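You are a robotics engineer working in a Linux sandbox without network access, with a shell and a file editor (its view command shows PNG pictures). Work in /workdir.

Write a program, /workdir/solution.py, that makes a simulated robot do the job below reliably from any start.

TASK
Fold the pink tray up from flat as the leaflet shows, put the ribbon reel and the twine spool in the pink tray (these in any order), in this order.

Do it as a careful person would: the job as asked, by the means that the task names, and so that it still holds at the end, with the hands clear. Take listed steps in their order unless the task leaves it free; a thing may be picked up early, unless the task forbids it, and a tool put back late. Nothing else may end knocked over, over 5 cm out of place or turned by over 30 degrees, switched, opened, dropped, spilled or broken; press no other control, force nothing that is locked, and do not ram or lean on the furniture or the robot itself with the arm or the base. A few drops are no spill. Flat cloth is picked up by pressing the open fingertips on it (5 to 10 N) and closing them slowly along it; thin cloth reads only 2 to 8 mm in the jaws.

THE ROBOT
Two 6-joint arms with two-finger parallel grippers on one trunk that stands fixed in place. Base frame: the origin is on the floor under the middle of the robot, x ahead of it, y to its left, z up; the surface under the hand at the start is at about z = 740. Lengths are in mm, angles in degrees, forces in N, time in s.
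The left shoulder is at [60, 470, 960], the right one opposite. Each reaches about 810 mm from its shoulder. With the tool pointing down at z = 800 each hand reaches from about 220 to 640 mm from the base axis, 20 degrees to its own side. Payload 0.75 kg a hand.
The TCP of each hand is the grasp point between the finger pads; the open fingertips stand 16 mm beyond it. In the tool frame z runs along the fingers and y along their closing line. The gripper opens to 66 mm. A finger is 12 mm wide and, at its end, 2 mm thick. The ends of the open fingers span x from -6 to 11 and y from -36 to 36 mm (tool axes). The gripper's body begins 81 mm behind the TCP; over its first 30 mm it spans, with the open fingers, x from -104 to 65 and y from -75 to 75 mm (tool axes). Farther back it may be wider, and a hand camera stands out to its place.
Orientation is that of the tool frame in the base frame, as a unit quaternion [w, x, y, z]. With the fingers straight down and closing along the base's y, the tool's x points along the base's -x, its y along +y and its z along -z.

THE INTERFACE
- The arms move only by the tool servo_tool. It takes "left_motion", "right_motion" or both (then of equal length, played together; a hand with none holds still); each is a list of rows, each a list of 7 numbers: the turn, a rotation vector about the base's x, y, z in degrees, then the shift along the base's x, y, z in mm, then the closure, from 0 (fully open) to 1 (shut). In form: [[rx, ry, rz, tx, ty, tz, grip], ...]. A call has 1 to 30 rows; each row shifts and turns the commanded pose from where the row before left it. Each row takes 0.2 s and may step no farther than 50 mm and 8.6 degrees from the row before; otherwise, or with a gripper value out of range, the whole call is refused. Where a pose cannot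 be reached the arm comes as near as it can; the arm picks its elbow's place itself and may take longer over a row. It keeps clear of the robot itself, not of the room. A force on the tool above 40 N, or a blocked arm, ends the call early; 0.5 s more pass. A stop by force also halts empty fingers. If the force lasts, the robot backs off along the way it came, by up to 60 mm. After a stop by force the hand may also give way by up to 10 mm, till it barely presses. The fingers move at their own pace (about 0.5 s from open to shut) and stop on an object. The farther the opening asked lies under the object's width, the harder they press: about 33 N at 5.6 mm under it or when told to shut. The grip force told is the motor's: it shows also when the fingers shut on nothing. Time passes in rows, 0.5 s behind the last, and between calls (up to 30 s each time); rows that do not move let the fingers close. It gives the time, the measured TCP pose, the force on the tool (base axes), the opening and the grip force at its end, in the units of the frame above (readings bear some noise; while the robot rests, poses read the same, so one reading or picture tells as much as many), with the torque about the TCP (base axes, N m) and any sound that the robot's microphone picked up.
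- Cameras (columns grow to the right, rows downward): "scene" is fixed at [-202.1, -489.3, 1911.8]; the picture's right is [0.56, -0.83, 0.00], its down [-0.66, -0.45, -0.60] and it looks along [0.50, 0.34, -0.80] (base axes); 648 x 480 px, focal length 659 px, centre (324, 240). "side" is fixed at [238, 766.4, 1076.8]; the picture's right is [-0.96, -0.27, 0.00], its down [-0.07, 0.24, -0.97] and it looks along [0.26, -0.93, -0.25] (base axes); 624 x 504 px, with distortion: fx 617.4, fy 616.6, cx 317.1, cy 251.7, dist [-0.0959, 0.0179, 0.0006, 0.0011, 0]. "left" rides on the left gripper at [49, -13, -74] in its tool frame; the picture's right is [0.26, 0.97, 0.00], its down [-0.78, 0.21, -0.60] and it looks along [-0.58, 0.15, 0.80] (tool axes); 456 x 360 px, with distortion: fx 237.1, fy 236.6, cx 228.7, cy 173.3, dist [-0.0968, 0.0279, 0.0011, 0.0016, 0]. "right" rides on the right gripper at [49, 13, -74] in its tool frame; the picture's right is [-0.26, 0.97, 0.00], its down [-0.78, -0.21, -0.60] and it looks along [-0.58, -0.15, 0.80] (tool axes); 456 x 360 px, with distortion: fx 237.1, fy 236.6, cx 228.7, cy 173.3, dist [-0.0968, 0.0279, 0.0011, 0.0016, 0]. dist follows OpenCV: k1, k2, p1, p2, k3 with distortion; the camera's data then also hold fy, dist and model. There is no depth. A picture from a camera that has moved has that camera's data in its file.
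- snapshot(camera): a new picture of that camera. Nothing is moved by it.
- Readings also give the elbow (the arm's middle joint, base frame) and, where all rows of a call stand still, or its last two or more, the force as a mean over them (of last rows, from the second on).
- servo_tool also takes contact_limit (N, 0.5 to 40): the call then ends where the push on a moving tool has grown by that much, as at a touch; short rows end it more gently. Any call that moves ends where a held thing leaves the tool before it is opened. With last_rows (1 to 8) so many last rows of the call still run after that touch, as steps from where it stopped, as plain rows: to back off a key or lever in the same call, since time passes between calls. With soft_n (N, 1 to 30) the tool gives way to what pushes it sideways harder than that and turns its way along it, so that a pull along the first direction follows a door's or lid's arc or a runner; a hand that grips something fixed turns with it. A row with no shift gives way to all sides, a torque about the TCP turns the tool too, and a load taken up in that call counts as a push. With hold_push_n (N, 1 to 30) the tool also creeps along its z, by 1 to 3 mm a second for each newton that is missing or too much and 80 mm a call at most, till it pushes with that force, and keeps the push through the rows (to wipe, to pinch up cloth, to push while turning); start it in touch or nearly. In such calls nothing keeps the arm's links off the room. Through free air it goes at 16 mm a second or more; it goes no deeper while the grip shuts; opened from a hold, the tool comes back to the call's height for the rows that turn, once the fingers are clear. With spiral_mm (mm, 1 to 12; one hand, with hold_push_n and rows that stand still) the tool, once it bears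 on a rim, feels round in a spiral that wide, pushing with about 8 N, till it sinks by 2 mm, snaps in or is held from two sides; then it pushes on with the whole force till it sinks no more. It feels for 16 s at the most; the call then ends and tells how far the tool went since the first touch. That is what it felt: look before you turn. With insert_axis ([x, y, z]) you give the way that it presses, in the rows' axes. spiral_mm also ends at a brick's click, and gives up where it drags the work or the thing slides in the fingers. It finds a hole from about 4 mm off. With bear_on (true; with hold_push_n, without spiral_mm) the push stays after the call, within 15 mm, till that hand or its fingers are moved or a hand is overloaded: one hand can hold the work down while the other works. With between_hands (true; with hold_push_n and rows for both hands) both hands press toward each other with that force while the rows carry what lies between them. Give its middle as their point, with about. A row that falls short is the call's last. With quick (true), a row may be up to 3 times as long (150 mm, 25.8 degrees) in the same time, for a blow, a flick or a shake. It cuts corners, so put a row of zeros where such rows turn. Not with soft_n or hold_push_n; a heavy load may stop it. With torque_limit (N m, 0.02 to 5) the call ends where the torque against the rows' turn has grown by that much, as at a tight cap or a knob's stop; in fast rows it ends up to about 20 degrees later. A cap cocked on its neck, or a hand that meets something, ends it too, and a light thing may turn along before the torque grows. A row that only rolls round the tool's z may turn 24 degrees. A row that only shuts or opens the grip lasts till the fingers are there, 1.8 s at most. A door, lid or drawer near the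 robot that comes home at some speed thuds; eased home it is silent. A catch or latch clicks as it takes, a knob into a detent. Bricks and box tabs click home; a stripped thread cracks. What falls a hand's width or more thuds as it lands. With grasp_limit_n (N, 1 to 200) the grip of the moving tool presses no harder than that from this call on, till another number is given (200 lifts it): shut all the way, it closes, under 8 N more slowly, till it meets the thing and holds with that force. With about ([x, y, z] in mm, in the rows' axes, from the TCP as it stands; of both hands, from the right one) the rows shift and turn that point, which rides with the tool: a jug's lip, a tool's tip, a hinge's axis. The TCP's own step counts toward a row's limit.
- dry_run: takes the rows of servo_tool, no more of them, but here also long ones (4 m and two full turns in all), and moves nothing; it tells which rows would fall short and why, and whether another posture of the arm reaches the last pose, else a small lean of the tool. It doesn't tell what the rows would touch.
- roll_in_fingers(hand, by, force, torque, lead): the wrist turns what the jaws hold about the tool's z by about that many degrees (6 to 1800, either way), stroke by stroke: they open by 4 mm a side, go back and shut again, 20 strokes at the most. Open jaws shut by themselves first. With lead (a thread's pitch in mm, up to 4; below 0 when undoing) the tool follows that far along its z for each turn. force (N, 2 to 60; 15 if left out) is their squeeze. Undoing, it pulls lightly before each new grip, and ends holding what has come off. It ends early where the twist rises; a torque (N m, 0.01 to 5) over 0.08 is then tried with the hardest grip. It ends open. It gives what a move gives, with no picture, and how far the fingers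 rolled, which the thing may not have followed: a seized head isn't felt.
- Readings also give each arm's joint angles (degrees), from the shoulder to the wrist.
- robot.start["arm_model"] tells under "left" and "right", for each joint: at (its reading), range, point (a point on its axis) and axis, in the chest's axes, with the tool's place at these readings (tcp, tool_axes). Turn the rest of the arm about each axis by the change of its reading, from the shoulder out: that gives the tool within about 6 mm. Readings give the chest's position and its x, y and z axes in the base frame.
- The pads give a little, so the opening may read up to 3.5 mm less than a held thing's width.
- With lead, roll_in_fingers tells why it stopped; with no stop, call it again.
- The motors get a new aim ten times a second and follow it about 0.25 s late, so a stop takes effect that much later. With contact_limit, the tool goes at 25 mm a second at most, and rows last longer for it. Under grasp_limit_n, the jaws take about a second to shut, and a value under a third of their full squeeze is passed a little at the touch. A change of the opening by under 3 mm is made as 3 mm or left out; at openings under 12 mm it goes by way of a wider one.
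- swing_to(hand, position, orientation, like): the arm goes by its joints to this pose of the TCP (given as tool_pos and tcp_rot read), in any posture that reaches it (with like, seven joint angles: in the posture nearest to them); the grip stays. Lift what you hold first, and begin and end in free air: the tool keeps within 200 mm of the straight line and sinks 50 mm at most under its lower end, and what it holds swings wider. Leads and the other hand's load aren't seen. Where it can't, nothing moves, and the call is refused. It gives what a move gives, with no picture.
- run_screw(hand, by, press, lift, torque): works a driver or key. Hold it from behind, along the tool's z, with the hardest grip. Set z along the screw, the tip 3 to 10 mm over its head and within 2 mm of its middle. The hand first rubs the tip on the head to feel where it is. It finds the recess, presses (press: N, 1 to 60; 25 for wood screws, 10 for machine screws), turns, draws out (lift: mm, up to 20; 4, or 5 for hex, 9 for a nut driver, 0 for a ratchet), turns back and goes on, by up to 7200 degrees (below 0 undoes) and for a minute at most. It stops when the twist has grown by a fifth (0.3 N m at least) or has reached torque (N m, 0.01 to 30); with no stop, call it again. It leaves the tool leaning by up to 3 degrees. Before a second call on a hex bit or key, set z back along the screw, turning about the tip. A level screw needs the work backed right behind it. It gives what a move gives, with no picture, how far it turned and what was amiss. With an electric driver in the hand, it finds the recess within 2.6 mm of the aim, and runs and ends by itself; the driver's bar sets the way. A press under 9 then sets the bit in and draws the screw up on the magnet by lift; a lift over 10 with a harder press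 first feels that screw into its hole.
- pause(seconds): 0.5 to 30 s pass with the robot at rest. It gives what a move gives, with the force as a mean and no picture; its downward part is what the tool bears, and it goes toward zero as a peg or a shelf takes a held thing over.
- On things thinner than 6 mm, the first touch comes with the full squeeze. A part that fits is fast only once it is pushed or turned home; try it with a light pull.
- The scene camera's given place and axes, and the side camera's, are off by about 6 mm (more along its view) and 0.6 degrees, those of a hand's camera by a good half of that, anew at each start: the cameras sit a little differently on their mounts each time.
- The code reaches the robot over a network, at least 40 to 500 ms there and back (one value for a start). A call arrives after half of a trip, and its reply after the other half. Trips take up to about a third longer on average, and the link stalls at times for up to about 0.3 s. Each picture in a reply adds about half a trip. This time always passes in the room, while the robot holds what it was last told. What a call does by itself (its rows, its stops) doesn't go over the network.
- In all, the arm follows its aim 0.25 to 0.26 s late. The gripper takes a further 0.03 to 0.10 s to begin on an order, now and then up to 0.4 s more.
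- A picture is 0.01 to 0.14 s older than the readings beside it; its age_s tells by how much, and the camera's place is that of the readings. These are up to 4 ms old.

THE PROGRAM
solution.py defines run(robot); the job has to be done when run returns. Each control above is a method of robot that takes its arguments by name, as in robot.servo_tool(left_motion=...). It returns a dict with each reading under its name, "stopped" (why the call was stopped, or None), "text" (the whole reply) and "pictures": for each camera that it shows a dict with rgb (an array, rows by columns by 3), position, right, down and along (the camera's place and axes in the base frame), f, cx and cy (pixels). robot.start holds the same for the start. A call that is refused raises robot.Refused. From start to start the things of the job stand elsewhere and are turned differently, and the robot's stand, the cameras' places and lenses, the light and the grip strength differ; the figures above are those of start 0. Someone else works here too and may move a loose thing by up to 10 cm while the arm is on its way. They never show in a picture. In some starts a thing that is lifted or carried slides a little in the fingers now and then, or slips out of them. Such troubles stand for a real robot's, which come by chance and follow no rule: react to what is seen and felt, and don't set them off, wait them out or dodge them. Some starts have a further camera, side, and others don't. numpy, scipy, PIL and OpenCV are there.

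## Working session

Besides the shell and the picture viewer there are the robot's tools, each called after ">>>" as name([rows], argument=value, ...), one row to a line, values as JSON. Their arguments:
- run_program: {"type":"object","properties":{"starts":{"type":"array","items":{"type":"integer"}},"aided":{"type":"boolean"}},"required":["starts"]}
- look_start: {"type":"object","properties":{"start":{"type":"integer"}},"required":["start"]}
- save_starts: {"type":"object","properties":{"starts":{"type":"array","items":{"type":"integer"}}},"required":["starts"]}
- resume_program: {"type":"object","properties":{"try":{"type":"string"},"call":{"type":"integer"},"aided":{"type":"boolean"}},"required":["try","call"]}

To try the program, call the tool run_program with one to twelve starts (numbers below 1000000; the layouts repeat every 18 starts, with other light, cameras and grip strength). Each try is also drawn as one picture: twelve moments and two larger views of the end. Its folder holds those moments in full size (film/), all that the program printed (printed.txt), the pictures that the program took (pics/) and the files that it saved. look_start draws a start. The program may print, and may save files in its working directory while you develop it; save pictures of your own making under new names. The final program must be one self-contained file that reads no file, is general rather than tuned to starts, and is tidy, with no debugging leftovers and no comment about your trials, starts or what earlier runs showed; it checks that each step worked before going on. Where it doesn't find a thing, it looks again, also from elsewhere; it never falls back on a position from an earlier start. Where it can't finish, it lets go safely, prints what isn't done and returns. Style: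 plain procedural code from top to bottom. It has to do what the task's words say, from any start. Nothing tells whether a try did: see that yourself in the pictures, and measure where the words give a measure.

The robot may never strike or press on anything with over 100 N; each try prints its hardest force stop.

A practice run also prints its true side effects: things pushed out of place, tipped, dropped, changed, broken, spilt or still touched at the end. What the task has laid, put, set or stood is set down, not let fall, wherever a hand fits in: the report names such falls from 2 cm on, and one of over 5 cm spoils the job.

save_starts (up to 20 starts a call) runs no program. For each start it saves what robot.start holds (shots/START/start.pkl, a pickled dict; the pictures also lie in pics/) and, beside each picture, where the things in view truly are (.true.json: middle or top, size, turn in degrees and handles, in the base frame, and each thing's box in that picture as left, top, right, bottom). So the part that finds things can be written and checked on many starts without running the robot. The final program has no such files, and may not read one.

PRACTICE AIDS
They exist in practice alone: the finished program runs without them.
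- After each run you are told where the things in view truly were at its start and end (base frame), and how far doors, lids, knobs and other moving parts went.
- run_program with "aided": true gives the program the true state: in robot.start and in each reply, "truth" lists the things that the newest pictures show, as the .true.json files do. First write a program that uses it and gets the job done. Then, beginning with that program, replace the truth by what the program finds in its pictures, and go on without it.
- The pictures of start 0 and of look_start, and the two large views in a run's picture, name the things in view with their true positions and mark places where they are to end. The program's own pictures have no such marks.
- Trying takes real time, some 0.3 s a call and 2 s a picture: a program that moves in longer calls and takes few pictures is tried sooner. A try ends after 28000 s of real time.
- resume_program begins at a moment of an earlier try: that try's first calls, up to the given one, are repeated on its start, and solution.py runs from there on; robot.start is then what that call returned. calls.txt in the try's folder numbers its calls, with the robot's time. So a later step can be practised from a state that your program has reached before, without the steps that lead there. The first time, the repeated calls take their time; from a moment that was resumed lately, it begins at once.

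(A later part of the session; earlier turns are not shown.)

>>> run_program(starts=[244,245,246,247,248,249,250,251,252,253,254,255])

```text
start 244: the program ran to its end; ended at 996 s after 485 calls; force stops 0; side effects: none; picture: runs/075_start244/film.png
truly, at the start (base frame, mm): pink tray middle [371.0, -73.0, 741.0], turned -95.0 degrees; ribbon reel middle [426.0, 382.0, 750.0], turned -58.0 degrees; pink tray inside top [375.0, -74.0, 743.0], turned -95.0 degrees; twine spool middle [479.0, -343.0, 755.0], turned 97.0 degrees; pink tray left front ear middle [288.0, 69.0, 741.0], turned to 0.0 degrees (shut 90.0, open 0.0); pink tray right outer wall middle [359.0, -210.0, 741.0], turned to 0.0 degrees (shut 90.0, open 0.0); pink tray right front ear middle [266.0, -200.0, 741.0], turned to 0.0 degrees (shut 90.0, open 0.0); pink tray left outer wall middle [383.0, 64.0, 741.0], turned to 0.0 degrees (shut 90.0, open 0.0); pink tray front wall middle [276.0, -65.0, 741.0], turned to 0.0 degrees (shut 90.0, open 0.0); pink tray left wall top middle [385.0, 96.0, 741.0], turned to 0.0 degrees (shut 90.0, open 0.0); pink tray right wall top middle [357.0, -243.0, 741.0], turned to 0.0 degrees (shut 90.0, open 0.0); pink tray left inner wall middle [388.0, 128.0, 741.0], turned to 0.0 degrees (shut 90.0, open 0.0); pink tray right inner wall middle [354.0, -274.0, 741.0], turned to 0.0 degrees (shut 90.0, open 0.0); pink tray right back ear middle [454.0, -215.0, 741.0], turned to 0.0 degrees (shut 90.0, open 0.0); pink tray back wall middle [466.0, -81.0, 741.0], turned to 0.0 degrees (shut 90.0, open 0.0); pink tray left back ear middle [476.0, 53.0, 741.0], turned to 0.0 degrees (shut 90.0, open 0.0)
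truly, at the end (base frame, mm): pink tray middle [350.0, -11.0, 741.0], turned -90.0 degrees; ribbon reel middle [352.0, 29.0, 753.0], turned -58.0 degrees; pink tray inside top [354.0, -11.0, 743.0], turned -90.0 degrees; twine spool middle [352.0, -51.0, 758.0], turned 97.0 degrees; pink tray right wall top middle [349.0, -116.0, 800.0], turned to 90.0 degrees (shut 90.0, open 0.0); foam sticker f middle [540.0, -473.0, 754.0], turned -90.0 degrees; pink tray left wall top middle [351.0, 94.0, 800.0], turned to 89.9 degrees (shut 90.0, open 0.0); pink tray right outer wall middle [349.0, -120.0, 771.0], turned to 89.5 degrees (shut 90.0, open 0.0); pink tray right back ear middle [386.0, -116.0, 769.0], turned to 89.6 degrees (shut 90.0, open 0.0); pink tray right inner wall middle [349.0, -112.0, 771.0], turned to 89.3 degrees (shut 90.0, open 0.0); pink tray right front ear middle [312.0, -116.0, 770.0], turned to 89.6 degrees (shut 90.0, open 0.0); pink tray left outer wall middle [351.0, 98.0, 771.0], turned to 89.5 degrees (shut 90.0, open 0.0); pink tray left back ear middle [387.0, 94.0, 769.0], turned to 89.6 degrees (shut 90.0, open 0.0); pink tray left inner wall middle [351.0, 90.0, 771.0], turned to 89.4 degrees (shut 90.0, open 0.0); pink tray left front ear middle [314.0, 94.0, 770.0], turned to 89.6 degrees (shut 90.0, open 0.0); red foam heart middle [537.0, -539.0, 754.0], turned -90.0 degrees
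truly, parts that move: pink tray left front ear turns from 90 (shut) to 0 (open) degrees: 0 at the start, -62 to 150.4 on the way, 89.6 at the end; pink tray right outer wall turns from 90 (shut) to 0 (open) degrees: 0 at the start, 0 to 90.5 on the way, 89.5 at the end; pink tray right front ear turns from 90 (shut) to 0 (open) degrees: 0 at the start, -62 to 146.7 on the way, 89.6 at the end; pink tray left outer wall turns from 90 (shut) to 0 (open) degrees: 0 at the start, 0 to 90.5 on the way, 89.5 at the end; pink tray front wall turns from 90 (shut) to 0 (open) degrees: 0 at the start, 0 to 155.8 on the way, 89.4 at the end; pink tray left wall top turns from 90 (shut) to 0 (open) degrees: 0 at the start, -0.2 to 99.4 on the way, 89.9 at the end; pink tray right wall top turns from 90 (shut) to 0 (open) degrees: 0 at the start, -0.2 to 99.7 on the way, 90 at the end; pink tray left inner wall turns from 90 (shut) to 0 (open) degrees: 0 at the start, 0 to 111.7 on the way, 89.4 at the end
The tray is folded, and the ribbon reel and the twine spool are in it.

start 245: the program ran to its end; ended at 948 s after 489 calls; force stops 0; side effects: none; picture: runs/075_start245/film.png
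truly, at the start (base frame, mm): pink tray middle [477.0, -116.0, 741.0], turned -103.0 degrees; ribbon reel middle [484.0, 250.0, 750.0], turned -75.0 degrees; pink tray inside top [481.0, -117.0, 743.0], turned -103.0 degrees; twine spool middle [469.0, -401.0, 755.0], turned 109.0 degrees; pink tray right inner wall middle [432.0, -313.0, 741.0], turned to 0.0 degrees (shut 90.0, open 0.0); pink tray right wall top middle [439.0, -282.0, 741.0], turned to 0.0 degrees (shut 90.0, open 0.0); pink tray right outer wall middle [447.0, -251.0, 741.0], turned to 0.0 degrees (shut 90.0, open 0.0); pink tray right back ear middle [539.0, -269.0, 741.0], turned to 0.0 degrees (shut 90.0, open 0.0); pink tray right front ear middle [355.0, -227.0, 741.0], turned to 0.0 degrees (shut 90.0, open 0.0); pink tray back wall middle [570.0, -138.0, 741.0], turned to 0.0 degrees (shut 90.0, open 0.0); pink tray front wall middle [384.0, -95.0, 741.0], turned to 0.0 degrees (shut 90.0, open 0.0); pink tray left front ear middle [415.0, 36.0, 741.0], turned to 0.0 degrees (shut 90.0, open 0.0); foam sticker f middle [590.0, -573.0, 754.0], turned -90.0 degrees; foam sticker p middle [668.0, -573.0, 754.0], turned -90.0 degrees; card tray leaflet middle [752.0, -120.0, 873.0], turned -102.0 degrees; pink tray left outer wall middle [507.0, 18.0, 741.0], turned to 0.0 degrees (shut 90.0, open 0.0)
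truly, at the end (base frame, mm): pink tray middle [351.0, -5.0, 741.0], turned -90.0 degrees; ribbon reel middle [353.0, 36.0, 753.0], turned -71.0 degrees; pink tray inside top [355.0, -5.0, 743.0], turned -90.0 degrees; twine spool middle [352.0, -44.0, 758.0], turned 106.0 degrees; pink tray right wall top middle [352.0, -110.0, 800.0], turned to 90.1 degrees (shut 90.0, open 0.0); pink tray left wall top middle [350.0, 101.0, 800.0], turned to 90.1 degrees (shut 90.0, open 0.0); pink tray right outer wall middle [352.0, -113.0, 771.0], turned to 89.5 degrees (shut 90.0, open 0.0); pink tray right back ear middle [388.0, -110.0, 769.0], turned to 89.6 degrees (shut 90.0, open 0.0); pink tray right inner wall middle [351.0, -106.0, 771.0], turned to 89.2 degrees (shut 90.0, open 0.0); pink tray left outer wall middle [350.0, 104.0, 771.0], turned to 89.5 degrees (shut 90.0, open 0.0); pink tray left back ear middle [387.0, 101.0, 769.0], turned to 89.6 degrees (shut 90.0, open 0.0); pink tray right front ear middle [314.0, -110.0, 770.0], turned to 89.6 degrees (shut 90.0, open 0.0); pink tray left inner wall middle [350.0, 97.0, 771.0], turned to 89.2 degrees (shut 90.0, open 0.0); pink tray left front ear middle [313.0, 100.0, 770.0], turned to 89.6 degrees (shut 90.0, open 0.0); foam sticker f middle [590.0, -573.0, 754.0], turned -90.0 degrees; pink tray back wall middle [418.0, -4.0, 771.0], turned to 89.9 degrees (shut 90.0, open 0.0)
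truly, parts that move: pink tray right inner wall turns from 90 (shut) to 0 (open) degrees: 0 at the start, 0 to 111.9 on the way, 89.2 at the end; pink tray right wall top turns from 90 (shut) to 0 (open) degrees: 0 at the start, 0 to 99.9 on the way, 90.1 at the end; pink tray right outer wall turns from 90 (shut) to 0 (open) degrees: 0 at the start, 0 to 90.5 on the way, 89.5 at the end; pink tray right back ear turns from 90 (shut) to 0 (open) degrees: 0 at the start, -41.6 to 150 on the way, 89.6 at the end; pink tray right front ear turns from 90 (shut) to 0 (open) degrees: 0 at the start, -57.7 to 145.8 on the way, 89.6 at the end; pink tray back wall turns from 90 (shut) to 0 (open) degrees: 0 at the start, 0 to 150.1 on the way, 89.9 at the end; pink tray front wall turns from 90 (shut) to 0 (open) degrees: 0 at the start, 0 to 154.5 on the way, 89.4 at the end; pink tray left front ear turns from 90 (shut) to 0 (open) degrees: 0 at the start, -57.7 to 152 on the way, 89.6 at the end
The tray is folded, and the ribbon reel and the twine spool are in it.

start 246: the program ran to its end; ended at 971 s after 481 calls; force stops 0; side effects: none; picture: runs/075_start246/film.png
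truly, at the start (base frame, mm): pink tray middle [377.0, -37.0, 741.0], turned -88.0 degrees; ribbon reel middle [474.0, 338.0, 750.0], turned -85.0 degrees; pink tray inside top [381.0, -37.0, 743.0], turned -88.0 degrees; twine spool middle [550.0, -385.0, 755.0], turned 77.0 degrees; pink tray left outer wall middle [372.0, 101.0, 741.0], turned to 0.0 degrees (shut 90.0, open 0.0); pink tray left front ear middle [278.0, 94.0, 741.0], turned to 0.0 degrees (shut 90.0, open 0.0); pink tray left wall top middle [371.0, 133.0, 741.0], turned to 0.0 degrees (shut 90.0, open 0.0); pink tray left inner wall middle [370.0, 165.0, 741.0], turned to 0.0 degrees (shut 90.0, open 0.0); pink tray left back ear middle [467.0, 101.0, 741.0], turned to 0.0 degrees (shut 90.0, open 0.0); pink tray front wall middle [281.0, -40.0, 741.0], turned to 0.0 degrees (shut 90.0, open 0.0); pink tray right wall top middle [383.0, -207.0, 741.0], turned to 0.0 degrees (shut 90.0, open 0.0); pink tray right inner wall middle [384.0, -238.0, 741.0], turned to 0.0 degrees (shut 90.0, open 0.0); pink tray back wall middle [473.0, -34.0, 741.0], turned to 0.0 degrees (shut 90.0, open 0.0); pink tray right outer wall middle [382.0, -174.0, 741.0], turned to 0.0 degrees (shut 90.0, open 0.0); pink tray right front ear middle [287.0, -175.0, 741.0], turned to 0.0 degrees (shut 90.0, open 0.0); pink tray right back ear middle [476.0, -168.0, 741.0], turned to 0.0 degrees (shut 90.0, open 0.0)
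truly, at the end (base frame, mm): pink tray middle [339.0, -11.0, 741.0], turned -90.0 degrees; ribbon reel middle [339.0, 31.0, 753.0], turned -86.0 degrees; pink tray inside top [343.0, -11.0, 743.0], turned -90.0 degrees; twine spool middle [337.0, -51.0, 758.0], turned 80.0 degrees; pink tray right wall top middle [338.0, -116.0, 800.0], turned to 89.7 degrees (shut 90.0, open 0.0); pink tray left wall top middle [340.0, 94.0, 800.0], turned to 89.8 degrees (shut 90.0, open 0.0); pink tray right outer wall middle [338.0, -119.0, 771.0], turned to 89.5 degrees (shut 90.0, open 0.0); pink tray right back ear middle [374.0, -116.0, 769.0], turned to 89.6 degrees (shut 90.0, open 0.0); pink tray right inner wall middle [338.0, -112.0, 771.0], turned to 89.5 degrees (shut 90.0, open 0.0); pink tray right front ear middle [301.0, -116.0, 770.0], turned to 89.6 degrees (shut 90.0, open 0.0); pink tray left outer wall middle [340.0, 98.0, 771.0], turned to 89.5 degrees (shut 90.0, open 0.0); pink tray left back ear middle [376.0, 94.0, 769.0], turned to 89.6 degrees (shut 90.0, open 0.0); pink tray left inner wall middle [339.0, 91.0, 771.0], turned to 89.5 degrees (shut 90.0, open 0.0); pink tray left front ear middle [302.0, 95.0, 770.0], turned to 89.6 degrees (shut 90.0, open 0.0); foam sticker f middle [590.0, -523.0, 754.0], turned -90.0 degrees; pink tray back wall middle [405.0, -11.0, 771.0], turned to 90.6 degrees (shut 90.0, open 0.0)
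truly, parts that move: pink tray left outer wall turns from 90 (shut) to 0 (open) degrees: 0 at the start, 0 to 90.5 on the way, 89.5 at the end; pink tray left front ear turns from 90 (shut) to 0 (open) degrees: 0 at the start, -46.1 to 152.4 on the way, 89.6 at the end; pink tray left wall top turns from 90 (shut) to 0 (open) degrees: 0 at the start, -0.2 to 99.8 on the way, 89.8 at the end; pink tray left inner wall turns from 90 (shut) to 0 (open) degrees: 0 at the start, 0 to 111.9 on the way, 89.5 at the end; pink tray left back ear turns from 90 (shut) to 0 (open) degrees: 0 at the start, -54.7 to 152.8 on the way, 89.6 at the end; pink tray front wall turns from 90 (shut) to 0 (open) degrees: 0 at the start, 0 to 151.2 on the way, 89.4 at the end; pink tray right wall top turns from 90 (shut) to 0 (open) degrees: 0 at the start, -0.2 to 99.8 on the way, 89.7 at the end; pink tray right inner wall turns from 90 (shut) to 0 (open) degrees: 0 at the start, 0 to 111.6 on the way, 89.5 at the end
The tray is folded, and the ribbon reel and the twine spool are in it.

start 247: the program ran to its end; ended at 970 s after 490 calls; force stops 0; side effects: none; picture: runs/075_start247/film.png
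truly, at the start (base frame, mm): pink tray middle [335.0, 66.0, 741.0], turned -96.0 degrees; ribbon reel middle [416.0, 378.0, 750.0], turned -80.0 degrees; pink tray inside top [339.0, 66.0, 743.0], turned -96.0 degrees; twine spool middle [423.0, -276.0, 755.0], turned 93.0 degrees; pink tray left outer wall middle [348.0, 203.0, 741.0], turned to 0.0 degrees (shut 90.0, open 0.0); pink tray left wall top middle [352.0, 235.0, 741.0], turned to 0.0 degrees (shut 90.0, open 0.0); pink tray left inner wall middle [355.0, 267.0, 741.0], turned to 0.0 degrees (shut 90.0, open 0.0); pink tray left back ear middle [442.0, 191.0, 741.0], turned to 0.0 degrees (shut 90.0, open 0.0); pink tray left front ear middle [254.0, 209.0, 741.0], turned to 0.0 degrees (shut 90.0, open 0.0); pink tray right outer wall middle [321.0, -71.0, 741.0], turned to 0.0 degrees (shut 90.0, open 0.0); pink tray right wall top middle [318.0, -103.0, 741.0], turned to 0.0 degrees (shut 90.0, open 0.0); pink tray right front ear middle [228.0, -59.0, 741.0], turned to 0.0 degrees (shut 90.0, open 0.0); pink tray right inner wall middle [315.0, -135.0, 741.0], turned to 0.0 degrees (shut 90.0, open 0.0); pink tray back wall middle [430.0, 57.0, 741.0], turned to 0.0 degrees (shut 90.0, open 0.0); pink tray right back ear middle [415.0, -77.0, 741.0], turned to 0.0 degrees (shut 90.0, open 0.0); pink tray front wall middle [240.0, 75.0, 741.0], turned to 0.0 degrees (shut 90.0, open 0.0)
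truly, at the end (base frame, mm): pink tray middle [357.0, -13.0, 741.0], turned -89.0 degrees; ribbon reel middle [359.0, 27.0, 753.0], turned -80.0 degrees; pink tray inside top [361.0, -13.0, 743.0], turned -89.0 degrees; twine spool middle [357.0, -55.0, 758.0], turned 93.0 degrees; foam sticker f middle [540.0, -423.0, 754.0], turned -90.0 degrees; pink tray right wall top middle [358.0, -118.0, 799.0], turned to 90.5 degrees (shut 90.0, open 0.0); pink tray right outer wall middle [358.0, -122.0, 771.0], turned to 89.5 degrees (shut 90.0, open 0.0); pink tray right back ear middle [395.0, -118.0, 770.0], turned to 89.6 degrees (shut 90.0, open 0.0); red foam heart middle [537.0, -489.0, 754.0], turned -90.0 degrees; pink tray right inner wall middle [358.0, -115.0, 771.0], turned to 88.8 degrees (shut 90.0, open 0.0); pink tray left wall top middle [355.0, 92.0, 800.0], turned to 90.1 degrees (shut 90.0, open 0.0); pink tray right front ear middle [321.0, -119.0, 770.0], turned to 89.6 degrees (shut 90.0, open 0.0); foam sticker p middle [618.0, -423.0, 754.0], turned -90.0 degrees; pink tray left outer wall middle [355.0, 95.0, 771.0], turned to 89.5 degrees (shut 90.0, open 0.0); pink tray left back ear middle [392.0, 92.0, 770.0], turned to 89.6 degrees (shut 90.0, open 0.0); pink tray left inner wall middle [355.0, 88.0, 771.0], turned to 89.2 degrees (shut 90.0, open 0.0)
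truly, parts that move: pink tray left outer wall turns from 90 (shut) to 0 (open) degrees: 0 at the start, 0 to 90.5 on the way, 89.5 at the end; pink tray left wall top turns from 90 (shut) to 0 (open) degrees: 0 at the start, -0.2 to 99.9 on the way, 90.1 at the end; pink tray left inner wall turns from 90 (shut) to 0 (open) degrees: 0 at the start, 0 to 99.8 on the way, 89.2 at the end; pink tray left back ear turns from 90 (shut) to 0 (open) degrees: 0 at the start, -37.9 to 152.1 on the way, 89.6 at the end; pink tray left front ear turns from 90 (shut) to 0 (open) degrees: 0 at the start, -64.3 to 152 on the way, 89.6 at the end; pink tray right outer wall turns from 90 (shut) to 0 (open) degrees: 0 at the start, 0 to 90.5 on the way, 89.5 at the end; pink tray right wall top turns from 90 (shut) to 0 (open) degrees: 0 at the start, 0 to 100 on the way, 90.5 at the end; pink tray right front ear turns from 90 (shut) to 0 (open) degrees: 0 at the start, -64.3 to 144.8 on the way, 89.6 at the end
Trying to put the ribbon reel in the tray: the ribbon reel is no longer there
The tray is folded, and the ribbon reel and the twine spool are in it.

start 248: the program ran to its end; ended at 1081 s after 484 calls; force stops 0; side effects: none; picture: runs/075_start248/film.png
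truly, at the start (base frame, mm): pink tray middle [319.0, -85.0, 741.0], turned -74.0 degrees; ribbon reel middle [376.0, 326.0, 750.0], turned -106.0 degrees; pink tray inside top [323.0, -83.0, 743.0], turned -74.0 degrees; twine spool middle [388.0, -372.0, 755.0], turned 83.0 degrees; pink tray right wall top middle [366.0, -248.0, 741.0], turned to 0.0 degrees (shut 90.0, open 0.0); pink tray right outer wall middle [357.0, -217.0, 741.0], turned to 0.0 degrees (shut 90.0, open 0.0); pink tray right inner wall middle [375.0, -278.0, 741.0], turned to 0.0 degrees (shut 90.0, open 0.0); pink tray right front ear middle [266.0, -240.0, 741.0], turned to 0.0 degrees (shut 90.0, open 0.0); pink tray right back ear middle [447.0, -188.0, 741.0], turned to 0.0 degrees (shut 90.0, open 0.0); pink tray front wall middle [227.0, -111.0, 741.0], turned to 0.0 degrees (shut 90.0, open 0.0); pink tray back wall middle [411.0, -58.0, 741.0], turned to 0.0 degrees (shut 90.0, open 0.0); pink tray left wall top middle [272.0, 79.0, 741.0], turned to 0.0 degrees (shut 90.0, open 0.0); pink tray left inner wall middle [263.0, 109.0, 741.0], turned to 0.0 degrees (shut 90.0, open 0.0); pink tray left outer wall middle [281.0, 48.0, 741.0], turned to 0.0 degrees (shut 90.0, open 0.0); pink tray left back ear middle [372.0, 71.0, 741.0], turned to 0.0 degrees (shut 90.0, open 0.0); pink tray left front ear middle [191.0, 19.0, 741.0], turned to 0.0 degrees (shut 90.0, open 0.0)
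truly, at the end (base frame, mm): pink tray middle [353.0, -14.0, 741.0], turned -89.0 degrees; ribbon reel middle [352.0, 27.0, 753.0], turned -107.0 degrees; pink tray inside top [357.0, -14.0, 743.0], turned -89.0 degrees; twine spool middle [357.0, -56.0, 758.0], turned 84.0 degrees; pink tray right wall top middle [355.0, -119.0, 800.0], turned to 89.7 degrees (shut 90.0, open 0.0); foam sticker f middle [490.0, -523.0, 754.0], turned -90.0 degrees; pink tray right outer wall middle [355.0, -123.0, 771.0], turned to 89.5 degrees (shut 90.0, open 0.0); pink tray right back ear middle [391.0, -119.0, 769.0], turned to 89.6 degrees (shut 90.0, open 0.0); pink tray left wall top middle [352.0, 91.0, 800.0], turned to 90.1 degrees (shut 90.0, open 0.0); pink tray right inner wall middle [355.0, -115.0, 771.0], turned to 89.6 degrees (shut 90.0, open 0.0); pink tray right front ear middle [318.0, -120.0, 769.0], turned to 89.6 degrees (shut 90.0, open 0.0); pink tray left outer wall middle [351.0, 95.0, 771.0], turned to 89.5 degrees (shut 90.0, open 0.0); pink tray left back ear middle [388.0, 92.0, 769.0], turned to 89.6 degrees (shut 90.0, open 0.0); pink tray left inner wall middle [352.0, 87.0, 771.0], turned to 89.2 degrees (shut 90.0, open 0.0); foam sticker p middle [568.0, -523.0, 754.0], turned -90.0 degrees; pink tray left front ear middle [315.0, 91.0, 769.0], turned to 89.6 degrees (shut 90.0, open 0.0)
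truly, parts that move: pink tray right wall top turns from 90 (shut) to 0 (open) degrees: 0 at the start, -0.2 to 99.8 on the way, 89.7 at the end; pink tray right outer wall turns from 90 (shut) to 0 (open) degrees: 0 at the start, 0 to 90.5 on the way, 89.5 at the end; pink tray right inner wall turns from 90 (shut) to 0 (open) degrees: 0 at the start, -0.1 to 111.1 on the way, 89.6 at the end; pink tray right front ear turns from 90 (shut) to 0 (open) degrees: 0 at the start, -61.7 to 148.6 on the way, 89.6 at the end; pink tray right back ear turns from 90 (shut) to 0 (open) degrees: 0 at the start, -47 to 150.3 on the way, 89.6 at the end; pink tray front wall turns from 90 (shut) to 0 (open) degrees: 0 at the start, 0 to 155.7 on the way, 89.7 at the end; pink tray back wall turns from 90 (shut) to 0 (open) degrees: 0 at the start, 0 to 151.5 on the way, 90.6 at the end; pink tray left wall top turns from 90 (shut) to 0 (open) degrees: 0 at the start, -0.2 to 99.7 on the way, 90.1 at the end
The tray is folded, and the ribbon reel and the twine spool are in it.

start 249: the program ran to its end; ended at 1044 s after 483 calls; force stops 0; side effects: none; picture: runs/075_start249/film.png
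truly, at the start (base frame, mm): pink tray middle [458.0, 30.0, 741.0], turned 84.0 degrees; ribbon reel middle [488.0, 401.0, 750.0], turned -63.0 degrees; pink tray inside top [454.0, 30.0, 743.0], turned 84.0 degrees; twine spool middle [502.0, -284.0, 755.0], turned 68.0 degrees; pink tray left back ear middle [349.0, -93.0, 741.0], turned to 0.0 degrees (shut 90.0, open 0.0); pink tray left wall top middle [438.0, -139.0, 741.0], turned to 0.0 degrees (shut 90.0, open 0.0); pink tray left outer wall middle [442.0, -107.0, 741.0], turned to 0.0 degrees (shut 90.0, open 0.0); pink tray left inner wall middle [435.0, -170.0, 741.0], turned to 0.0 degrees (shut 90.0, open 0.0); pink tray right back ear middle [379.0, 174.0, 741.0], turned to 0.0 degrees (shut 90.0, open 0.0); pink tray back wall middle [363.0, 41.0, 741.0], turned to 0.0 degrees (shut 90.0, open 0.0); pink tray right outer wall middle [473.0, 167.0, 741.0], turned to 0.0 degrees (shut 90.0, open 0.0); pink tray right wall top middle [477.0, 199.0, 741.0], turned to 0.0 degrees (shut 90.0, open 0.0); pink tray left front ear middle [536.0, -114.0, 741.0], turned to 0.0 degrees (shut 90.0, open 0.0); pink tray right inner wall middle [480.0, 230.0, 741.0], turned to 0.0 degrees (shut 90.0, open 0.0); pink tray front wall middle [553.0, 19.0, 741.0], turned to 0.0 degrees (shut 90.0, open 0.0); pink tray right front ear middle [566.0, 153.0, 741.0], turned to 0.0 degrees (shut 90.0, open 0.0)
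truly, at the end (base frame, mm): pink tray middle [359.0, -15.0, 741.0], turned 90.0 degrees; ribbon reel middle [359.0, 27.0, 753.0], turned -64.0 degrees; pink tray inside top [355.0, -15.0, 743.0], turned 90.0 degrees; twine spool middle [359.0, -53.0, 758.0], turned 69.0 degrees; pink tray left wall top middle [360.0, -121.0, 800.0], turned to 90.1 degrees (shut 90.0, open 0.0); pink tray right wall top middle [358.0, 90.0, 800.0], turned to 90.1 degrees (shut 90.0, open 0.0); pink tray left outer wall middle [360.0, -124.0, 771.0], turned to 89.5 degrees (shut 90.0, open 0.0); pink tray left front ear middle [396.0, -120.0, 769.0], turned to 89.6 degrees (shut 90.0, open 0.0); foam sticker f middle [590.0, -423.0, 754.0], turned -90.0 degrees; pink tray left inner wall middle [360.0, -117.0, 771.0], turned to 89.2 degrees (shut 90.0, open 0.0); pink tray left back ear middle [323.0, -121.0, 769.0], turned to 89.6 degrees (shut 90.0, open 0.0); pink tray right outer wall middle [358.0, 93.0, 771.0], turned to 89.5 degrees (shut 90.0, open 0.0); pink tray right front ear middle [395.0, 90.0, 769.0], turned to 89.6 degrees (shut 90.0, open 0.0); pink tray right inner wall middle [358.0, 86.0, 771.0], turned to 89.2 degrees (shut 90.0, open 0.0); red foam heart middle [587.0, -489.0, 754.0], turned -90.0 degrees; pink tray right back ear middle [322.0, 90.0, 769.0], turned to 89.6 degrees (shut 90.0, open 0.0)
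truly, parts that move: pink tray left back ear turns from 90 (shut) to 0 (open) degrees: 0 at the start, -58.9 to 146.5 on the way, 89.6 at the end; pink tray left wall top turns from 90 (shut) to 0 (open) degrees: 0 at the start, -0.3 to 99.6 on the way, 90.1 at the end; pink tray left outer wall turns from 90 (shut) to 0 (open) degrees: 0 at the start, 0 to 90.5 on the way, 89.5 at the end; pink tray left inner wall turns from 90 (shut) to 0 (open) degrees: 0 at the start, 0 to 111.6 on the way, 89.2 at the end; pink tray right back ear turns from 90 (shut) to 0 (open) degrees: 0 at the start, -58.9 to 150 on the way, 89.6 at the end; pink tray back wall turns from 90 (shut) to 0 (open) degrees: 0 at the start, 0 to 154.9 on the way, 90.4 at the end; pink tray right outer wall turns from 90 (shut) to 0 (open) degrees: 0 at the start, 0 to 90.5 on the way, 89.5 at the end; pink tray right wall top turns from 90 (shut) to 0 (open) degrees: 0 at the start, -0.3 to 99.8 on the way, 90.1 at the end
The tray is folded, and the ribbon reel and the twine spool are in it.

start 250: the program ran to its end; ended at 1002 s after 488 calls; force stops 0; side effects: none; picture: runs/075_start250/film.png
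truly, at the start (base frame, mm): pink tray middle [433.0, -200.0, 741.0], turned -64.0 degrees; ribbon reel middle [430.0, 251.0, 750.0], turned -81.0 degrees; pink tray inside top [436.0, -199.0, 743.0], turned -64.0 degrees; twine spool middle [428.0, -477.0, 755.0], turned 102.0 degrees; pink tray left inner wall middle [345.0, -19.0, 741.0], turned to 0.0 degrees (shut 90.0, open 0.0); pink tray left wall top middle [359.0, -47.0, 741.0], turned to 0.0 degrees (shut 90.0, open 0.0); pink tray left outer wall middle [373.0, -76.0, 741.0], turned to 0.0 degrees (shut 90.0, open 0.0); pink tray left back ear middle [459.0, -38.0, 741.0], turned to 0.0 degrees (shut 90.0, open 0.0); pink tray left front ear middle [289.0, -120.0, 741.0], turned to 0.0 degrees (shut 90.0, open 0.0); pink tray right front ear middle [407.0, -363.0, 741.0], turned to 0.0 degrees (shut 90.0, open 0.0); pink tray front wall middle [347.0, -242.0, 741.0], turned to 0.0 degrees (shut 90.0, open 0.0); pink tray right outer wall middle [493.0, -324.0, 741.0], turned to 0.0 degrees (shut 90.0, open 0.0); pink tray right wall top middle [507.0, -353.0, 741.0], turned to 0.0 degrees (shut 90.0, open 0.0); pink tray right inner wall middle [521.0, -382.0, 741.0], turned to 0.0 degrees (shut 90.0, open 0.0); pink tray back wall middle [519.0, -159.0, 741.0], turned to 0.0 degrees (shut 90.0, open 0.0); pink tray right back ear middle [576.0, -281.0, 741.0], turned to 0.0 degrees (shut 90.0, open 0.0)
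truly, at the end (base frame, mm): pink tray middle [352.0, -11.0, 741.0], turned -90.0 degrees; ribbon reel middle [352.0, 29.0, 753.0], turned -82.0 degrees; pink tray inside top [356.0, -11.0, 743.0], turned -90.0 degrees; twine spool middle [354.0, -53.0, 758.0], turned 103.0 degrees; pink tray right wall top middle [352.0, -116.0, 800.0], turned to 90.2 degrees (shut 90.0, open 0.0); pink tray left wall top middle [352.0, 94.0, 800.0], turned to 90.0 degrees (shut 90.0, open 0.0); pink tray right outer wall middle [352.0, -119.0, 771.0], turned to 89.5 degrees (shut 90.0, open 0.0); pink tray right back ear middle [389.0, -116.0, 769.0], turned to 89.6 degrees (shut 90.0, open 0.0); pink tray right inner wall middle [352.0, -112.0, 771.0], turned to 89.1 degrees (shut 90.0, open 0.0); pink tray right front ear middle [315.0, -116.0, 770.0], turned to 89.6 degrees (shut 90.0, open 0.0); pink tray left back ear middle [388.0, 94.0, 769.0], turned to 89.6 degrees (shut 90.0, open 0.0); pink tray left outer wall middle [352.0, 98.0, 771.0], turned to 89.5 degrees (shut 90.0, open 0.0); pink tray left inner wall middle [352.0, 91.0, 771.0], turned to 89.3 degrees (shut 90.0, open 0.0); pink tray left front ear middle [315.0, 94.0, 770.0], turned to 89.6 degrees (shut 90.0, open 0.0); card tray leaflet middle [696.0, -200.0, 873.0], turned -88.0 degrees; foam sticker f middle [540.0, -623.0, 754.0], turned -90.0 degrees
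truly, parts that move: pink tray left inner wall turns from 90 (shut) to 0 (open) degrees: 0 at the start, 0 to 112.2 on the way, 89.3 at the end; pink tray left wall top turns from 90 (shut) to 0 (open) degrees: 0 at the start, -0.3 to 99.8 on the way, 90 at the end; pink tray left outer wall turns from 90 (shut) to 0 (open) degrees: 0 at the start, 0 to 90.5 on the way, 89.5 at the end; pink tray left back ear turns from 90 (shut) to 0 (open) degrees: 0 at the start, -42.8 to 153.1 on the way, 89.6 at the end; pink tray left front ear turns from 90 (shut) to 0 (open) degrees: 0 at the start, -56 to 150.5 on the way, 89.6 at the end; pink tray right front ear turns from 90 (shut) to 0 (open) degrees: 0 at the start, -56 to 147.6 on the way, 89.6 at the end; pink tray front wall turns from 90 (shut) to 0 (open) degrees: 0 at the start, 0 to 154 on the way, 89.4 at the end; pink tray right outer wall turns from 90 (shut) to 0 (open) degrees: 0 at the start, 0 to 90.5 on the way, 89.5 at the end
The tray is folded, and the ribbon reel and the twine spool are in it.

start 251: the program ran to its end; ended at 931 s after 485 calls; force stops 0; side effects: none; picture: runs/075_start251/film.png
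truly, at the start (base frame, mm): pink tray middle [384.0, -17.0, 741.0], turned -70.0 degrees; ribbon reel middle [462.0, 222.0, 750.0], turned -104.0 degrees; pink tray inside top [387.0, -16.0, 743.0], turned -70.0 degrees; twine spool middle [535.0, -433.0, 755.0], turned 68.0 degrees; pink tray left front ear middle [250.0, 79.0, 741.0], turned to 0.0 degrees (shut 90.0, open 0.0); pink tray right front ear middle [340.0, -175.0, 741.0], turned to 0.0 degrees (shut 90.0, open 0.0); pink tray left outer wall middle [338.0, 113.0, 741.0], turned to 0.0 degrees (shut 90.0, open 0.0); pink tray left wall top middle [327.0, 143.0, 741.0], turned to 0.0 degrees (shut 90.0, open 0.0); pink tray right inner wall middle [451.0, -207.0, 741.0], turned to 0.0 degrees (shut 90.0, open 0.0); pink tray right wall top middle [440.0, -177.0, 741.0], turned to 0.0 degrees (shut 90.0, open 0.0); pink tray right outer wall middle [430.0, -147.0, 741.0], turned to 0.0 degrees (shut 90.0, open 0.0); pink tray left inner wall middle [316.0, 173.0, 741.0], turned to 0.0 degrees (shut 90.0, open 0.0); pink tray front wall middle [294.0, -49.0, 741.0], turned to 0.0 degrees (shut 90.0, open 0.0); pink tray left back ear middle [428.0, 141.0, 741.0], turned to 0.0 degrees (shut 90.0, open 0.0); pink tray right back ear middle [518.0, -112.0, 741.0], turned to 0.0 degrees (shut 90.0, open 0.0); pink tray back wall middle [474.0, 15.0, 741.0], turned to 0.0 degrees (shut 90.0, open 0.0)
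truly, at the end (base frame, mm): pink tray middle [348.0, -11.0, 741.0], turned -89.0 degrees; ribbon reel middle [346.0, 30.0, 753.0], turned -103.0 degrees; pink tray inside top [352.0, -11.0, 743.0], turned -89.0 degrees; twine spool middle [348.0, -52.0, 758.0], turned 68.0 degrees; pink tray right wall top middle [350.0, -116.0, 800.0], turned to 90.1 degrees (shut 90.0, open 0.0); pink tray right outer wall middle [350.0, -120.0, 771.0], turned to 89.5 degrees (shut 90.0, open 0.0); pink tray right back ear middle [387.0, -116.0, 769.0], turned to 89.6 degrees (shut 90.0, open 0.0); pink tray left wall top middle [346.0, 94.0, 800.0], turned to 89.8 degrees (shut 90.0, open 0.0); pink tray right inner wall middle [350.0, -113.0, 771.0], turned to 89.2 degrees (shut 90.0, open 0.0); pink tray right front ear middle [313.0, -117.0, 769.0], turned to 89.6 degrees (shut 90.0, open 0.0); pink tray left back ear middle [383.0, 95.0, 769.0], turned to 89.6 degrees (shut 90.0, open 0.0); pink tray left outer wall middle [346.0, 97.0, 771.0], turned to 89.5 degrees (shut 90.0, open 0.0); pink tray left inner wall middle [346.0, 90.0, 771.0], turned to 89.5 degrees (shut 90.0, open 0.0); pink tray left front ear middle [309.0, 93.0, 769.0], turned to 89.6 degrees (shut 90.0, open 0.0); foam sticker f middle [590.0, -573.0, 754.0], turned -90.0 degrees; pink tray back wall middle [415.0, -10.0, 771.0], turned to 89.8 degrees (shut 90.0, open 0.0)
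truly, parts that move: pink tray left front ear turns from 90 (shut) to 0 (open) degrees: 0 at the start, -44.5 to 151.4 on the way, 89.6 at the end; pink tray right front ear turns from 90 (shut) to 0 (open) degrees: 0 at the start, -44.5 to 149.2 on the way, 89.6 at the end; pink tray left outer wall turns from 90 (shut) to 0 (open) degrees: 0 at the start, 0 to 90.5 on the way, 89.5 at the end; pink tray left wall top turns from 90 (shut) to 0 (open) degrees: 0 at the start, -0.2 to 99.9 on the way, 89.8 at the end; pink tray right inner wall turns from 90 (shut) to 0 (open) degrees: 0 at the start, 0 to 99 on the way, 89.2 at the end; pink tray right wall top turns from 90 (shut) to 0 (open) degrees: 0 at the start, -0.2 to 99.9 on the way, 90.1 at the end; pink tray right outer wall turns from 90 (shut) to 0 (open) degrees: 0 at the start, 0 to 90.5 on the way, 89.5 at the end; pink tray left inner wall turns from 90 (shut) to 0 (open) degrees: 0 at the start, 0 to 111.6 on the way, 89.5 at the end
The tray is folded, and the ribbon reel and the twine spool are in it.

start 252: the program ran to its end; ended at 1153 s after 541 calls; force stops 0; side effects: none; picture: runs/075_start252/film.png
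truly, at the start (base frame, mm): pink tray middle [458.0, -121.0, 741.0], turned 73.0 degrees; ribbon reel middle [494.0, 241.0, 750.0], turned -106.0 degrees; pink tray inside top [454.0, -120.0, 743.0], turned 73.0 degrees; twine spool middle [504.0, -481.0, 755.0], turned 95.0 degrees; pink tray left back ear middle [327.0, -221.0, 741.0], turned to 0.0 degrees (shut 90.0, open 0.0); pink tray left wall top middle [407.0, -283.0, 741.0], turned to 0.0 degrees (shut 90.0, open 0.0); pink tray left outer wall middle [416.0, -252.0, 741.0], turned to 0.0 degrees (shut 90.0, open 0.0); pink tray left inner wall middle [397.0, -314.0, 741.0], turned to 0.0 degrees (shut 90.0, open 0.0); pink tray right back ear middle [408.0, 36.0, 741.0], turned to 0.0 degrees (shut 90.0, open 0.0); pink tray back wall middle [366.0, -93.0, 741.0], turned to 0.0 degrees (shut 90.0, open 0.0); pink tray left front ear middle [507.0, -278.0, 741.0], turned to 0.0 degrees (shut 90.0, open 0.0); pink tray right outer wall middle [499.0, 10.0, 741.0], turned to 0.0 degrees (shut 90.0, open 0.0); pink tray right wall top middle [508.0, 41.0, 741.0], turned to 0.0 degrees (shut 90.0, open 0.0); pink tray right inner wall middle [518.0, 71.0, 741.0], turned to 0.0 degrees (shut 90.0, open 0.0); pink tray front wall middle [549.0, -150.0, 741.0], turned to 0.0 degrees (shut 90.0, open 0.0); pink tray right front ear middle [588.0, -21.0, 741.0], turned to 0.0 degrees (shut 90.0, open 0.0)
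truly, at the end (base frame, mm): pink tray middle [354.0, -11.0, 741.0], turned 91.0 degrees; ribbon reel middle [355.0, 29.0, 753.0], turned -105.0 degrees; pink tray inside top [350.0, -11.0, 743.0], turned 91.0 degrees; twine spool middle [355.0, -54.0, 758.0], turned 96.0 degrees; pink tray left wall top middle [355.0, -116.0, 800.0], turned to 88.9 degrees (shut 90.0, open 0.0); pink tray left outer wall middle [355.0, -119.0, 771.0], turned to 89.5 degrees (shut 90.0, open 0.0); pink tray right wall top middle [353.0, 94.0, 800.0], turned to 89.7 degrees (shut 90.0, open 0.0); pink tray left front ear middle [391.0, -115.0, 769.0], turned to 89.6 degrees (shut 90.0, open 0.0); pink tray left inner wall middle [355.0, -112.0, 771.0], turned to 90.3 degrees (shut 90.0, open 0.0); pink tray left back ear middle [318.0, -116.0, 769.0], turned to 89.6 degrees (shut 90.0, open 0.0); pink tray right outer wall middle [353.0, 98.0, 771.0], turned to 89.5 degrees (shut 90.0, open 0.0); pink tray right front ear middle [389.0, 95.0, 769.0], turned to 89.6 degrees (shut 90.0, open 0.0); pink tray right inner wall middle [353.0, 91.0, 771.0], turned to 89.6 degrees (shut 90.0, open 0.0); pink tray right back ear middle [316.0, 94.0, 769.0], turned to 89.6 degrees (shut 90.0, open 0.0); pink tray front wall middle [420.0, -10.0, 771.0], turned to 90.5 degrees (shut 90.0, open 0.0); pink tray back wall middle [287.0, -11.0, 771.0], turned to 90.2 degrees (shut 90.0, open 0.0)
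truly, parts that move: pink tray left back ear turns from 90 (shut) to 0 (open) degrees: 0 at the start, -61.3 to 147.1 on the way, 89.6 at the end; pink tray left wall top turns from 90 (shut) to 0 (open) degrees: 0 at the start, -0.3 to 99.8 on the way, 88.9 at the end; pink tray left outer wall turns from 90 (shut) to 0 (open) degrees: 0 at the start, 0 to 90.5 on the way, 89.5 at the end; pink tray left inner wall turns from 90 (shut) to 0 (open) degrees: 0 at the start, 0 to 110.6 on the way, 90.3 at the end; pink tray right back ear turns from 90 (shut) to 0 (open) degrees: 0 at the start, -61.3 to 152.1 on the way, 89.6 at the end; pink tray back wall turns from 90 (shut) to 0 (open) degrees: 0 at the start, 0 to 155.6 on the way, 90.2 at the end; pink tray left front ear turns from 90 (shut) to 0 (open) degrees: 0 at the start, -58.2 to 148.8 on the way, 89.6 at the end; pink tray right outer wall turns from 90 (shut) to 0 (open) degrees: 0 at the start, -0.1 to 90.5 on the way, 89.5 at the end
Trying to fold the right end: the tabs did not click
The tray is folded, and the ribbon reel and the twine spool are in it.

start 253: the program ran to its end; ended at 1092 s after 492 calls; force stops 0; side effects: none; picture: runs/075_start253/film.png
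truly, at the start (base frame, mm): pink tray middle [480.0, -112.0, 741.0], turned -97.0 degrees; ribbon reel middle [473.0, 233.0, 750.0], turned -114.0 degrees; pink tray inside top [484.0, -112.0, 743.0], turned -97.0 degrees; twine spool middle [505.0, -407.0, 755.0], turned 74.0 degrees; pink tray left front ear middle [403.0, 34.0, 741.0], turned to 0.0 degrees (shut 90.0, open 0.0); pink tray left wall top middle [501.0, 57.0, 741.0], turned to 0.0 degrees (shut 90.0, open 0.0); pink tray left outer wall middle [497.0, 25.0, 741.0], turned to 0.0 degrees (shut 90.0, open 0.0); pink tray left inner wall middle [505.0, 89.0, 741.0], turned to 0.0 degrees (shut 90.0, open 0.0); pink tray front wall middle [385.0, -100.0, 741.0], turned to 0.0 degrees (shut 90.0, open 0.0); pink tray right front ear middle [370.0, -234.0, 741.0], turned to 0.0 degrees (shut 90.0, open 0.0); pink tray right outer wall middle [464.0, -248.0, 741.0], turned to 0.0 degrees (shut 90.0, open 0.0); pink tray right wall top middle [460.0, -280.0, 741.0], turned to 0.0 degrees (shut 90.0, open 0.0); pink tray right inner wall middle [456.0, -312.0, 741.0], turned to 0.0 degrees (shut 90.0, open 0.0); pink tray left back ear middle [591.0, 10.0, 741.0], turned to 0.0 degrees (shut 90.0, open 0.0); pink tray right back ear middle [557.0, -257.0, 741.0], turned to 0.0 degrees (shut 90.0, open 0.0); pink tray back wall middle [575.0, -123.0, 741.0], turned to 0.0 degrees (shut 90.0, open 0.0)
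truly, at the end (base frame, mm): pink tray middle [351.0, -8.0, 741.0], turned -90.0 degrees; ribbon reel middle [351.0, 35.0, 753.0], turned -115.0 degrees; pink tray inside top [355.0, -8.0, 743.0], turned -90.0 degrees; twine spool middle [353.0, -50.0, 758.0], turned 71.0 degrees; pink tray right wall top middle [350.0, -113.0, 800.0], turned to 90.0 degrees (shut 90.0, open 0.0); pink tray left wall top middle [352.0, 98.0, 800.0], turned to 90.1 degrees (shut 90.0, open 0.0); pink tray right outer wall middle [350.0, -116.0, 771.0], turned to 89.5 degrees (shut 90.0, open 0.0); pink tray right back ear middle [387.0, -113.0, 769.0], turned to 89.6 degrees (shut 90.0, open 0.0); pink tray right inner wall middle [350.0, -109.0, 771.0], turned to 89.3 degrees (shut 90.0, open 0.0); pink tray left outer wall middle [352.0, 101.0, 771.0], turned to 89.5 degrees (shut 90.0, open 0.0); pink tray left back ear middle [388.0, 97.0, 769.0], turned to 89.6 degrees (shut 90.0, open 0.0); pink tray right front ear middle [313.0, -112.0, 770.0], turned to 89.6 degrees (shut 90.0, open 0.0); pink tray left inner wall middle [352.0, 94.0, 771.0], turned to 89.2 degrees (shut 90.0, open 0.0); pink tray left front ear middle [315.0, 98.0, 770.0], turned to 89.6 degrees (shut 90.0, open 0.0); foam sticker f middle [590.0, -573.0, 754.0], turned -90.0 degrees; pink tray back wall middle [417.0, -8.0, 771.0], turned to 90.6 degrees (shut 90.0, open 0.0)
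truly, parts that move: pink tray left front ear turns from 90 (shut) to 0 (open) degrees: 0 at the start, -50.8 to 151.9 on the way, 89.6 at the end; pink tray left wall top turns from 90 (shut) to 0 (open) degrees: 0 at the start, -0.1 to 99.5 on the way, 90.1 at the end; pink tray left outer wall turns from 90 (shut) to 0 (open) degrees: 0 at the start, 0 to 90.5 on the way, 89.5 at the end; pink tray left inner wall turns from 90 (shut) to 0 (open) degrees: 0 at the start, 0 to 111.6 on the way, 89.2 at the end; pink tray front wall turns from 90 (shut) to 0 (open) degrees: 0 at the start, 0 to 152.5 on the way, 89.4 at the end; pink tray right front ear turns from 90 (shut) to 0 (open) degrees: 0 at the start, -50.8 to 145.3 on the way, 89.6 at the end; pink tray right outer wall turns from 90 (shut) to 0 (open) degrees: 0 at the start, 0 to 90.5 on the way, 89.5 at the end; pink tray right wall top turns from 90 (shut) to 0 (open) degrees: 0 at the start, -0.2 to 99.7 on the way, 90 at the end
The tray is folded, and the ribbon reel and the twine spool are in it.

start 254: the program ran to its end; ended at 942 s after 475 calls; force stops 0; side effects: none; picture: runs/075_start254/film.png
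truly, at the start (base frame, mm): pink tray middle [357.0, 16.0, 741.0], turned 66.0 degrees; ribbon reel middle [393.0, 383.0, 750.0], turned -88.0 degrees; pink tray inside top [354.0, 18.0, 743.0], turned 66.0 degrees; twine spool middle [383.0, -289.0, 755.0], turned 73.0 degrees; pink tray right inner wall middle [440.0, 201.0, 741.0], turned to 0.0 degrees (shut 90.0, open 0.0); pink tray right wall top middle [427.0, 172.0, 741.0], turned to 0.0 degrees (shut 90.0, open 0.0); pink tray right back ear middle [326.0, 178.0, 741.0], turned to 0.0 degrees (shut 90.0, open 0.0); pink tray right outer wall middle [413.0, 142.0, 741.0], turned to 0.0 degrees (shut 90.0, open 0.0); pink tray left outer wall middle [301.0, -109.0, 741.0], turned to 0.0 degrees (shut 90.0, open 0.0); pink tray left wall top middle [288.0, -139.0, 741.0], turned to 0.0 degrees (shut 90.0, open 0.0); pink tray left front ear middle [389.0, -145.0, 741.0], turned to 0.0 degrees (shut 90.0, open 0.0); pink tray left inner wall middle [275.0, -168.0, 741.0], turned to 0.0 degrees (shut 90.0, open 0.0); pink tray left back ear middle [216.0, -68.0, 741.0], turned to 0.0 degrees (shut 90.0, open 0.0); pink tray right front ear middle [498.0, 101.0, 741.0], turned to 0.0 degrees (shut 90.0, open 0.0); pink tray front wall middle [445.0, -23.0, 741.0], turned to 0.0 degrees (shut 90.0, open 0.0); pink tray back wall middle [270.0, 55.0, 741.0], turned to 0.0 degrees (shut 90.0, open 0.0)
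truly, at the end (base frame, mm): pink tray middle [348.0, -16.0, 741.0], turned 89.0 degrees; ribbon reel middle [351.0, 25.0, 753.0], turned -88.0 degrees; pink tray inside top [344.0, -16.0, 743.0], turned 89.0 degrees; twine spool middle [347.0, -52.0, 758.0], turned 70.0 degrees; foam sticker f middle [490.0, -473.0, 754.0], turned -90.0 degrees; pink tray left wall top middle [346.0, -121.0, 799.0], turned to 91.1 degrees (shut 90.0, open 0.0); pink tray left outer wall middle [345.0, -125.0, 771.0], turned to 89.5 degrees (shut 90.0, open 0.0); pink tray left front ear middle [382.0, -122.0, 769.0], turned to 89.6 degrees (shut 90.0, open 0.0); pink tray right wall top middle [350.0, 89.0, 800.0], turned to 90.0 degrees (shut 90.0, open 0.0); pink tray left inner wall middle [346.0, -118.0, 771.0], turned to 88.2 degrees (shut 90.0, open 0.0); pink tray left back ear middle [309.0, -121.0, 769.0], turned to 89.6 degrees (shut 90.0, open 0.0); foam sticker p middle [568.0, -473.0, 754.0], turned -90.0 degrees; red foam heart middle [487.0, -539.0, 754.0], turned -90.0 degrees; pink tray right outer wall middle [350.0, 92.0, 771.0], turned to 89.5 degrees (shut 90.0, open 0.0); pink tray right front ear middle [387.0, 88.0, 769.0], turned to 89.6 degrees (shut 90.0, open 0.0); pink tray right inner wall middle [350.0, 85.0, 771.0], turned to 89.3 degrees (shut 90.0, open 0.0)
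truly, parts that move: pink tray right inner wall turns from 90 (shut) to 0 (open) degrees: 0 at the start, 0 to 99.4 on the way, 89.3 at the end; pink tray right wall top turns from 90 (shut) to 0 (open) degrees: 0 at the start, -0.1 to 99.5 on the way, 90 at the end; pink tray right back ear turns from 90 (shut) to 0 (open) degrees: 0 at the start, -57.9 to 148.7 on the way, 89.6 at the end; pink tray right outer wall turns from 90 (shut) to 0 (open) degrees: 0 at the start, 0 to 90.5 on the way, 89.5 at the end; pink tray left outer wall turns from 90 (shut) to 0 (open) degrees: 0 at the start, 0 to 90.5 on the way, 89.5 at the end; pink tray left wall top turns from 90 (shut) to 0 (open) degrees: 0 at the start, -0.3 to 99.6 on the way, 91.1 at the end; pink tray left front ear turns from 90 (shut) to 0 (open) degrees: 0 at the start, -54.9 to 149.3 on the way, 89.6 at the end; pink tray left inner wall turns from 90 (shut) to 0 (open) degrees: 0 at the start, 0 to 101.6 on the way, 88.2 at the end
The tray is folded, and the ribbon reel and the twine spool are in it.

start 255: the program ran to its end; ended at 1117 s after 535 calls; force stops 0; side effects: none; picture: runs/075_start255/film.png
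truly, at the start (base frame, mm): pink tray middle [402.0, -27.0, 742.0], turned -69.0 degrees; ribbon reel middle [446.0, 265.0, 750.0], turned -77.0 degrees; pink tray inside top [406.0, -26.0, 743.0], turned -69.0 degrees; twine spool middle [444.0, -412.0, 755.0], turned 85.0 degrees; pink tray left outer wall middle [352.0, 101.0, 742.0], turned to -0.0 degrees (shut 90.0, open 0.0); pink tray left wall top middle [341.0, 131.0, 741.0], turned to 0.0 degrees (shut 90.0, open 0.0); pink tray left inner wall middle [329.0, 161.0, 741.0], turned to 0.0 degrees (shut 90.0, open 0.0); pink tray left front ear middle [265.0, 65.0, 741.0], turned to -0.0 degrees (shut 90.0, open 0.0); pink tray left back ear middle [441.0, 132.0, 742.0], turned to 0.0 degrees (shut 90.0, open 0.0); pink tray right front ear middle [362.0, -187.0, 742.0], turned to 0.0 degrees (shut 90.0, open 0.0); pink tray right wall top middle [463.0, -186.0, 741.0], turned to 0.0 degrees (shut 90.0, open 0.0); pink tray front wall middle [313.0, -62.0, 742.0], turned to -0.0 degrees (shut 90.0, open 0.0); pink tray right inner wall middle [474.0, -215.0, 741.0], turned to 0.0 degrees (shut 90.0, open 0.0); pink tray right outer wall middle [451.0, -155.0, 742.0], turned to -0.0 degrees (shut 90.0, open 0.0); pink tray back wall middle [491.0, 7.0, 742.0], turned to -0.0 degrees (shut 90.0, open 0.0); pink tray right back ear middle [538.0, -119.0, 741.0], turned to -0.0 degrees (shut 90.0, open 0.0)
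truly, at the end (base frame, mm): pink tray middle [352.0, -13.0, 741.0], turned -91.0 degrees; ribbon reel middle [351.0, 26.0, 753.0], turned -77.0 degrees; pink tray inside top [356.0, -13.0, 743.0], turned -91.0 degrees; twine spool middle [351.0, -54.0, 758.0], turned 85.0 degrees; pink tray right wall top middle [350.0, -118.0, 800.0], turned to 90.2 degrees (shut 90.0, open 0.0); pink tray left wall top middle [354.0, 92.0, 800.0], turned to 89.7 degrees (shut 90.0, open 0.0); pink tray right back ear middle [386.0, -119.0, 769.0], turned to 89.6 degrees (shut 90.0, open 0.0); pink tray right outer wall middle [350.0, -122.0, 771.0], turned to 89.5 degrees (shut 90.0, open 0.0); pink tray right inner wall middle [350.0, -114.0, 771.0], turned to 89.0 degrees (shut 90.0, open 0.0); pink tray right front ear middle [313.0, -117.0, 769.0], turned to 89.6 degrees (shut 90.0, open 0.0); pink tray left outer wall middle [354.0, 95.0, 771.0], turned to 89.5 degrees (shut 90.0, open 0.0); pink tray left back ear middle [391.0, 91.0, 769.0], turned to 89.6 degrees (shut 90.0, open 0.0); pink tray left inner wall middle [354.0, 88.0, 771.0], turned to 89.6 degrees (shut 90.0, open 0.0); pink tray left front ear middle [317.0, 93.0, 769.0], turned to 89.6 degrees (shut 90.0, open 0.0); foam sticker f middle [540.0, -573.0, 754.0], turned -90.0 degrees; card tray leaflet middle [661.0, -118.0, 873.0], turned -98.0 degrees
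truly, parts that move: pink tray left outer wall turns from 90 (shut) to 0 (open) degrees: -0 at the start, -0 to 90.5 on the way, 89.5 at the end; pink tray left wall top turns from 90 (shut) to 0 (open) degrees: 0 at the start, -0.3 to 99.8 on the way, 89.7 at the end; pink tray left inner wall turns from 90 (shut) to 0 (open) degrees: 0 at the start, 0 to 111.7 on the way, 89.6 at the end; pink tray left front ear turns from 90 (shut) to 0 (open) degrees: -0 at the start, -61.2 to 149.5 on the way, 89.6 at the end; pink tray left back ear turns from 90 (shut) to 0 (open) degrees: 0 at the start, -41.3 to 153.2 on the way, 89.6 at the end; pink tray right front ear turns from 90 (shut) to 0 (open) degrees: 0 at the start, -61.2 to 144.6 on the way, 89.6 at the end; pink tray right wall top turns from 90 (shut) to 0 (open) degrees: 0 at the start, 0 to 99.9 on the way, 90.2 at the end; pink tray front wall turns from 90 (shut) to 0 (open) degrees: -0 at the start, -0 to 155.6 on the way, 89.9 at the end
Trying to fold the right end: the tabs did not click
The tray is folded, and the ribbon reel and the twine spool are in it.
```

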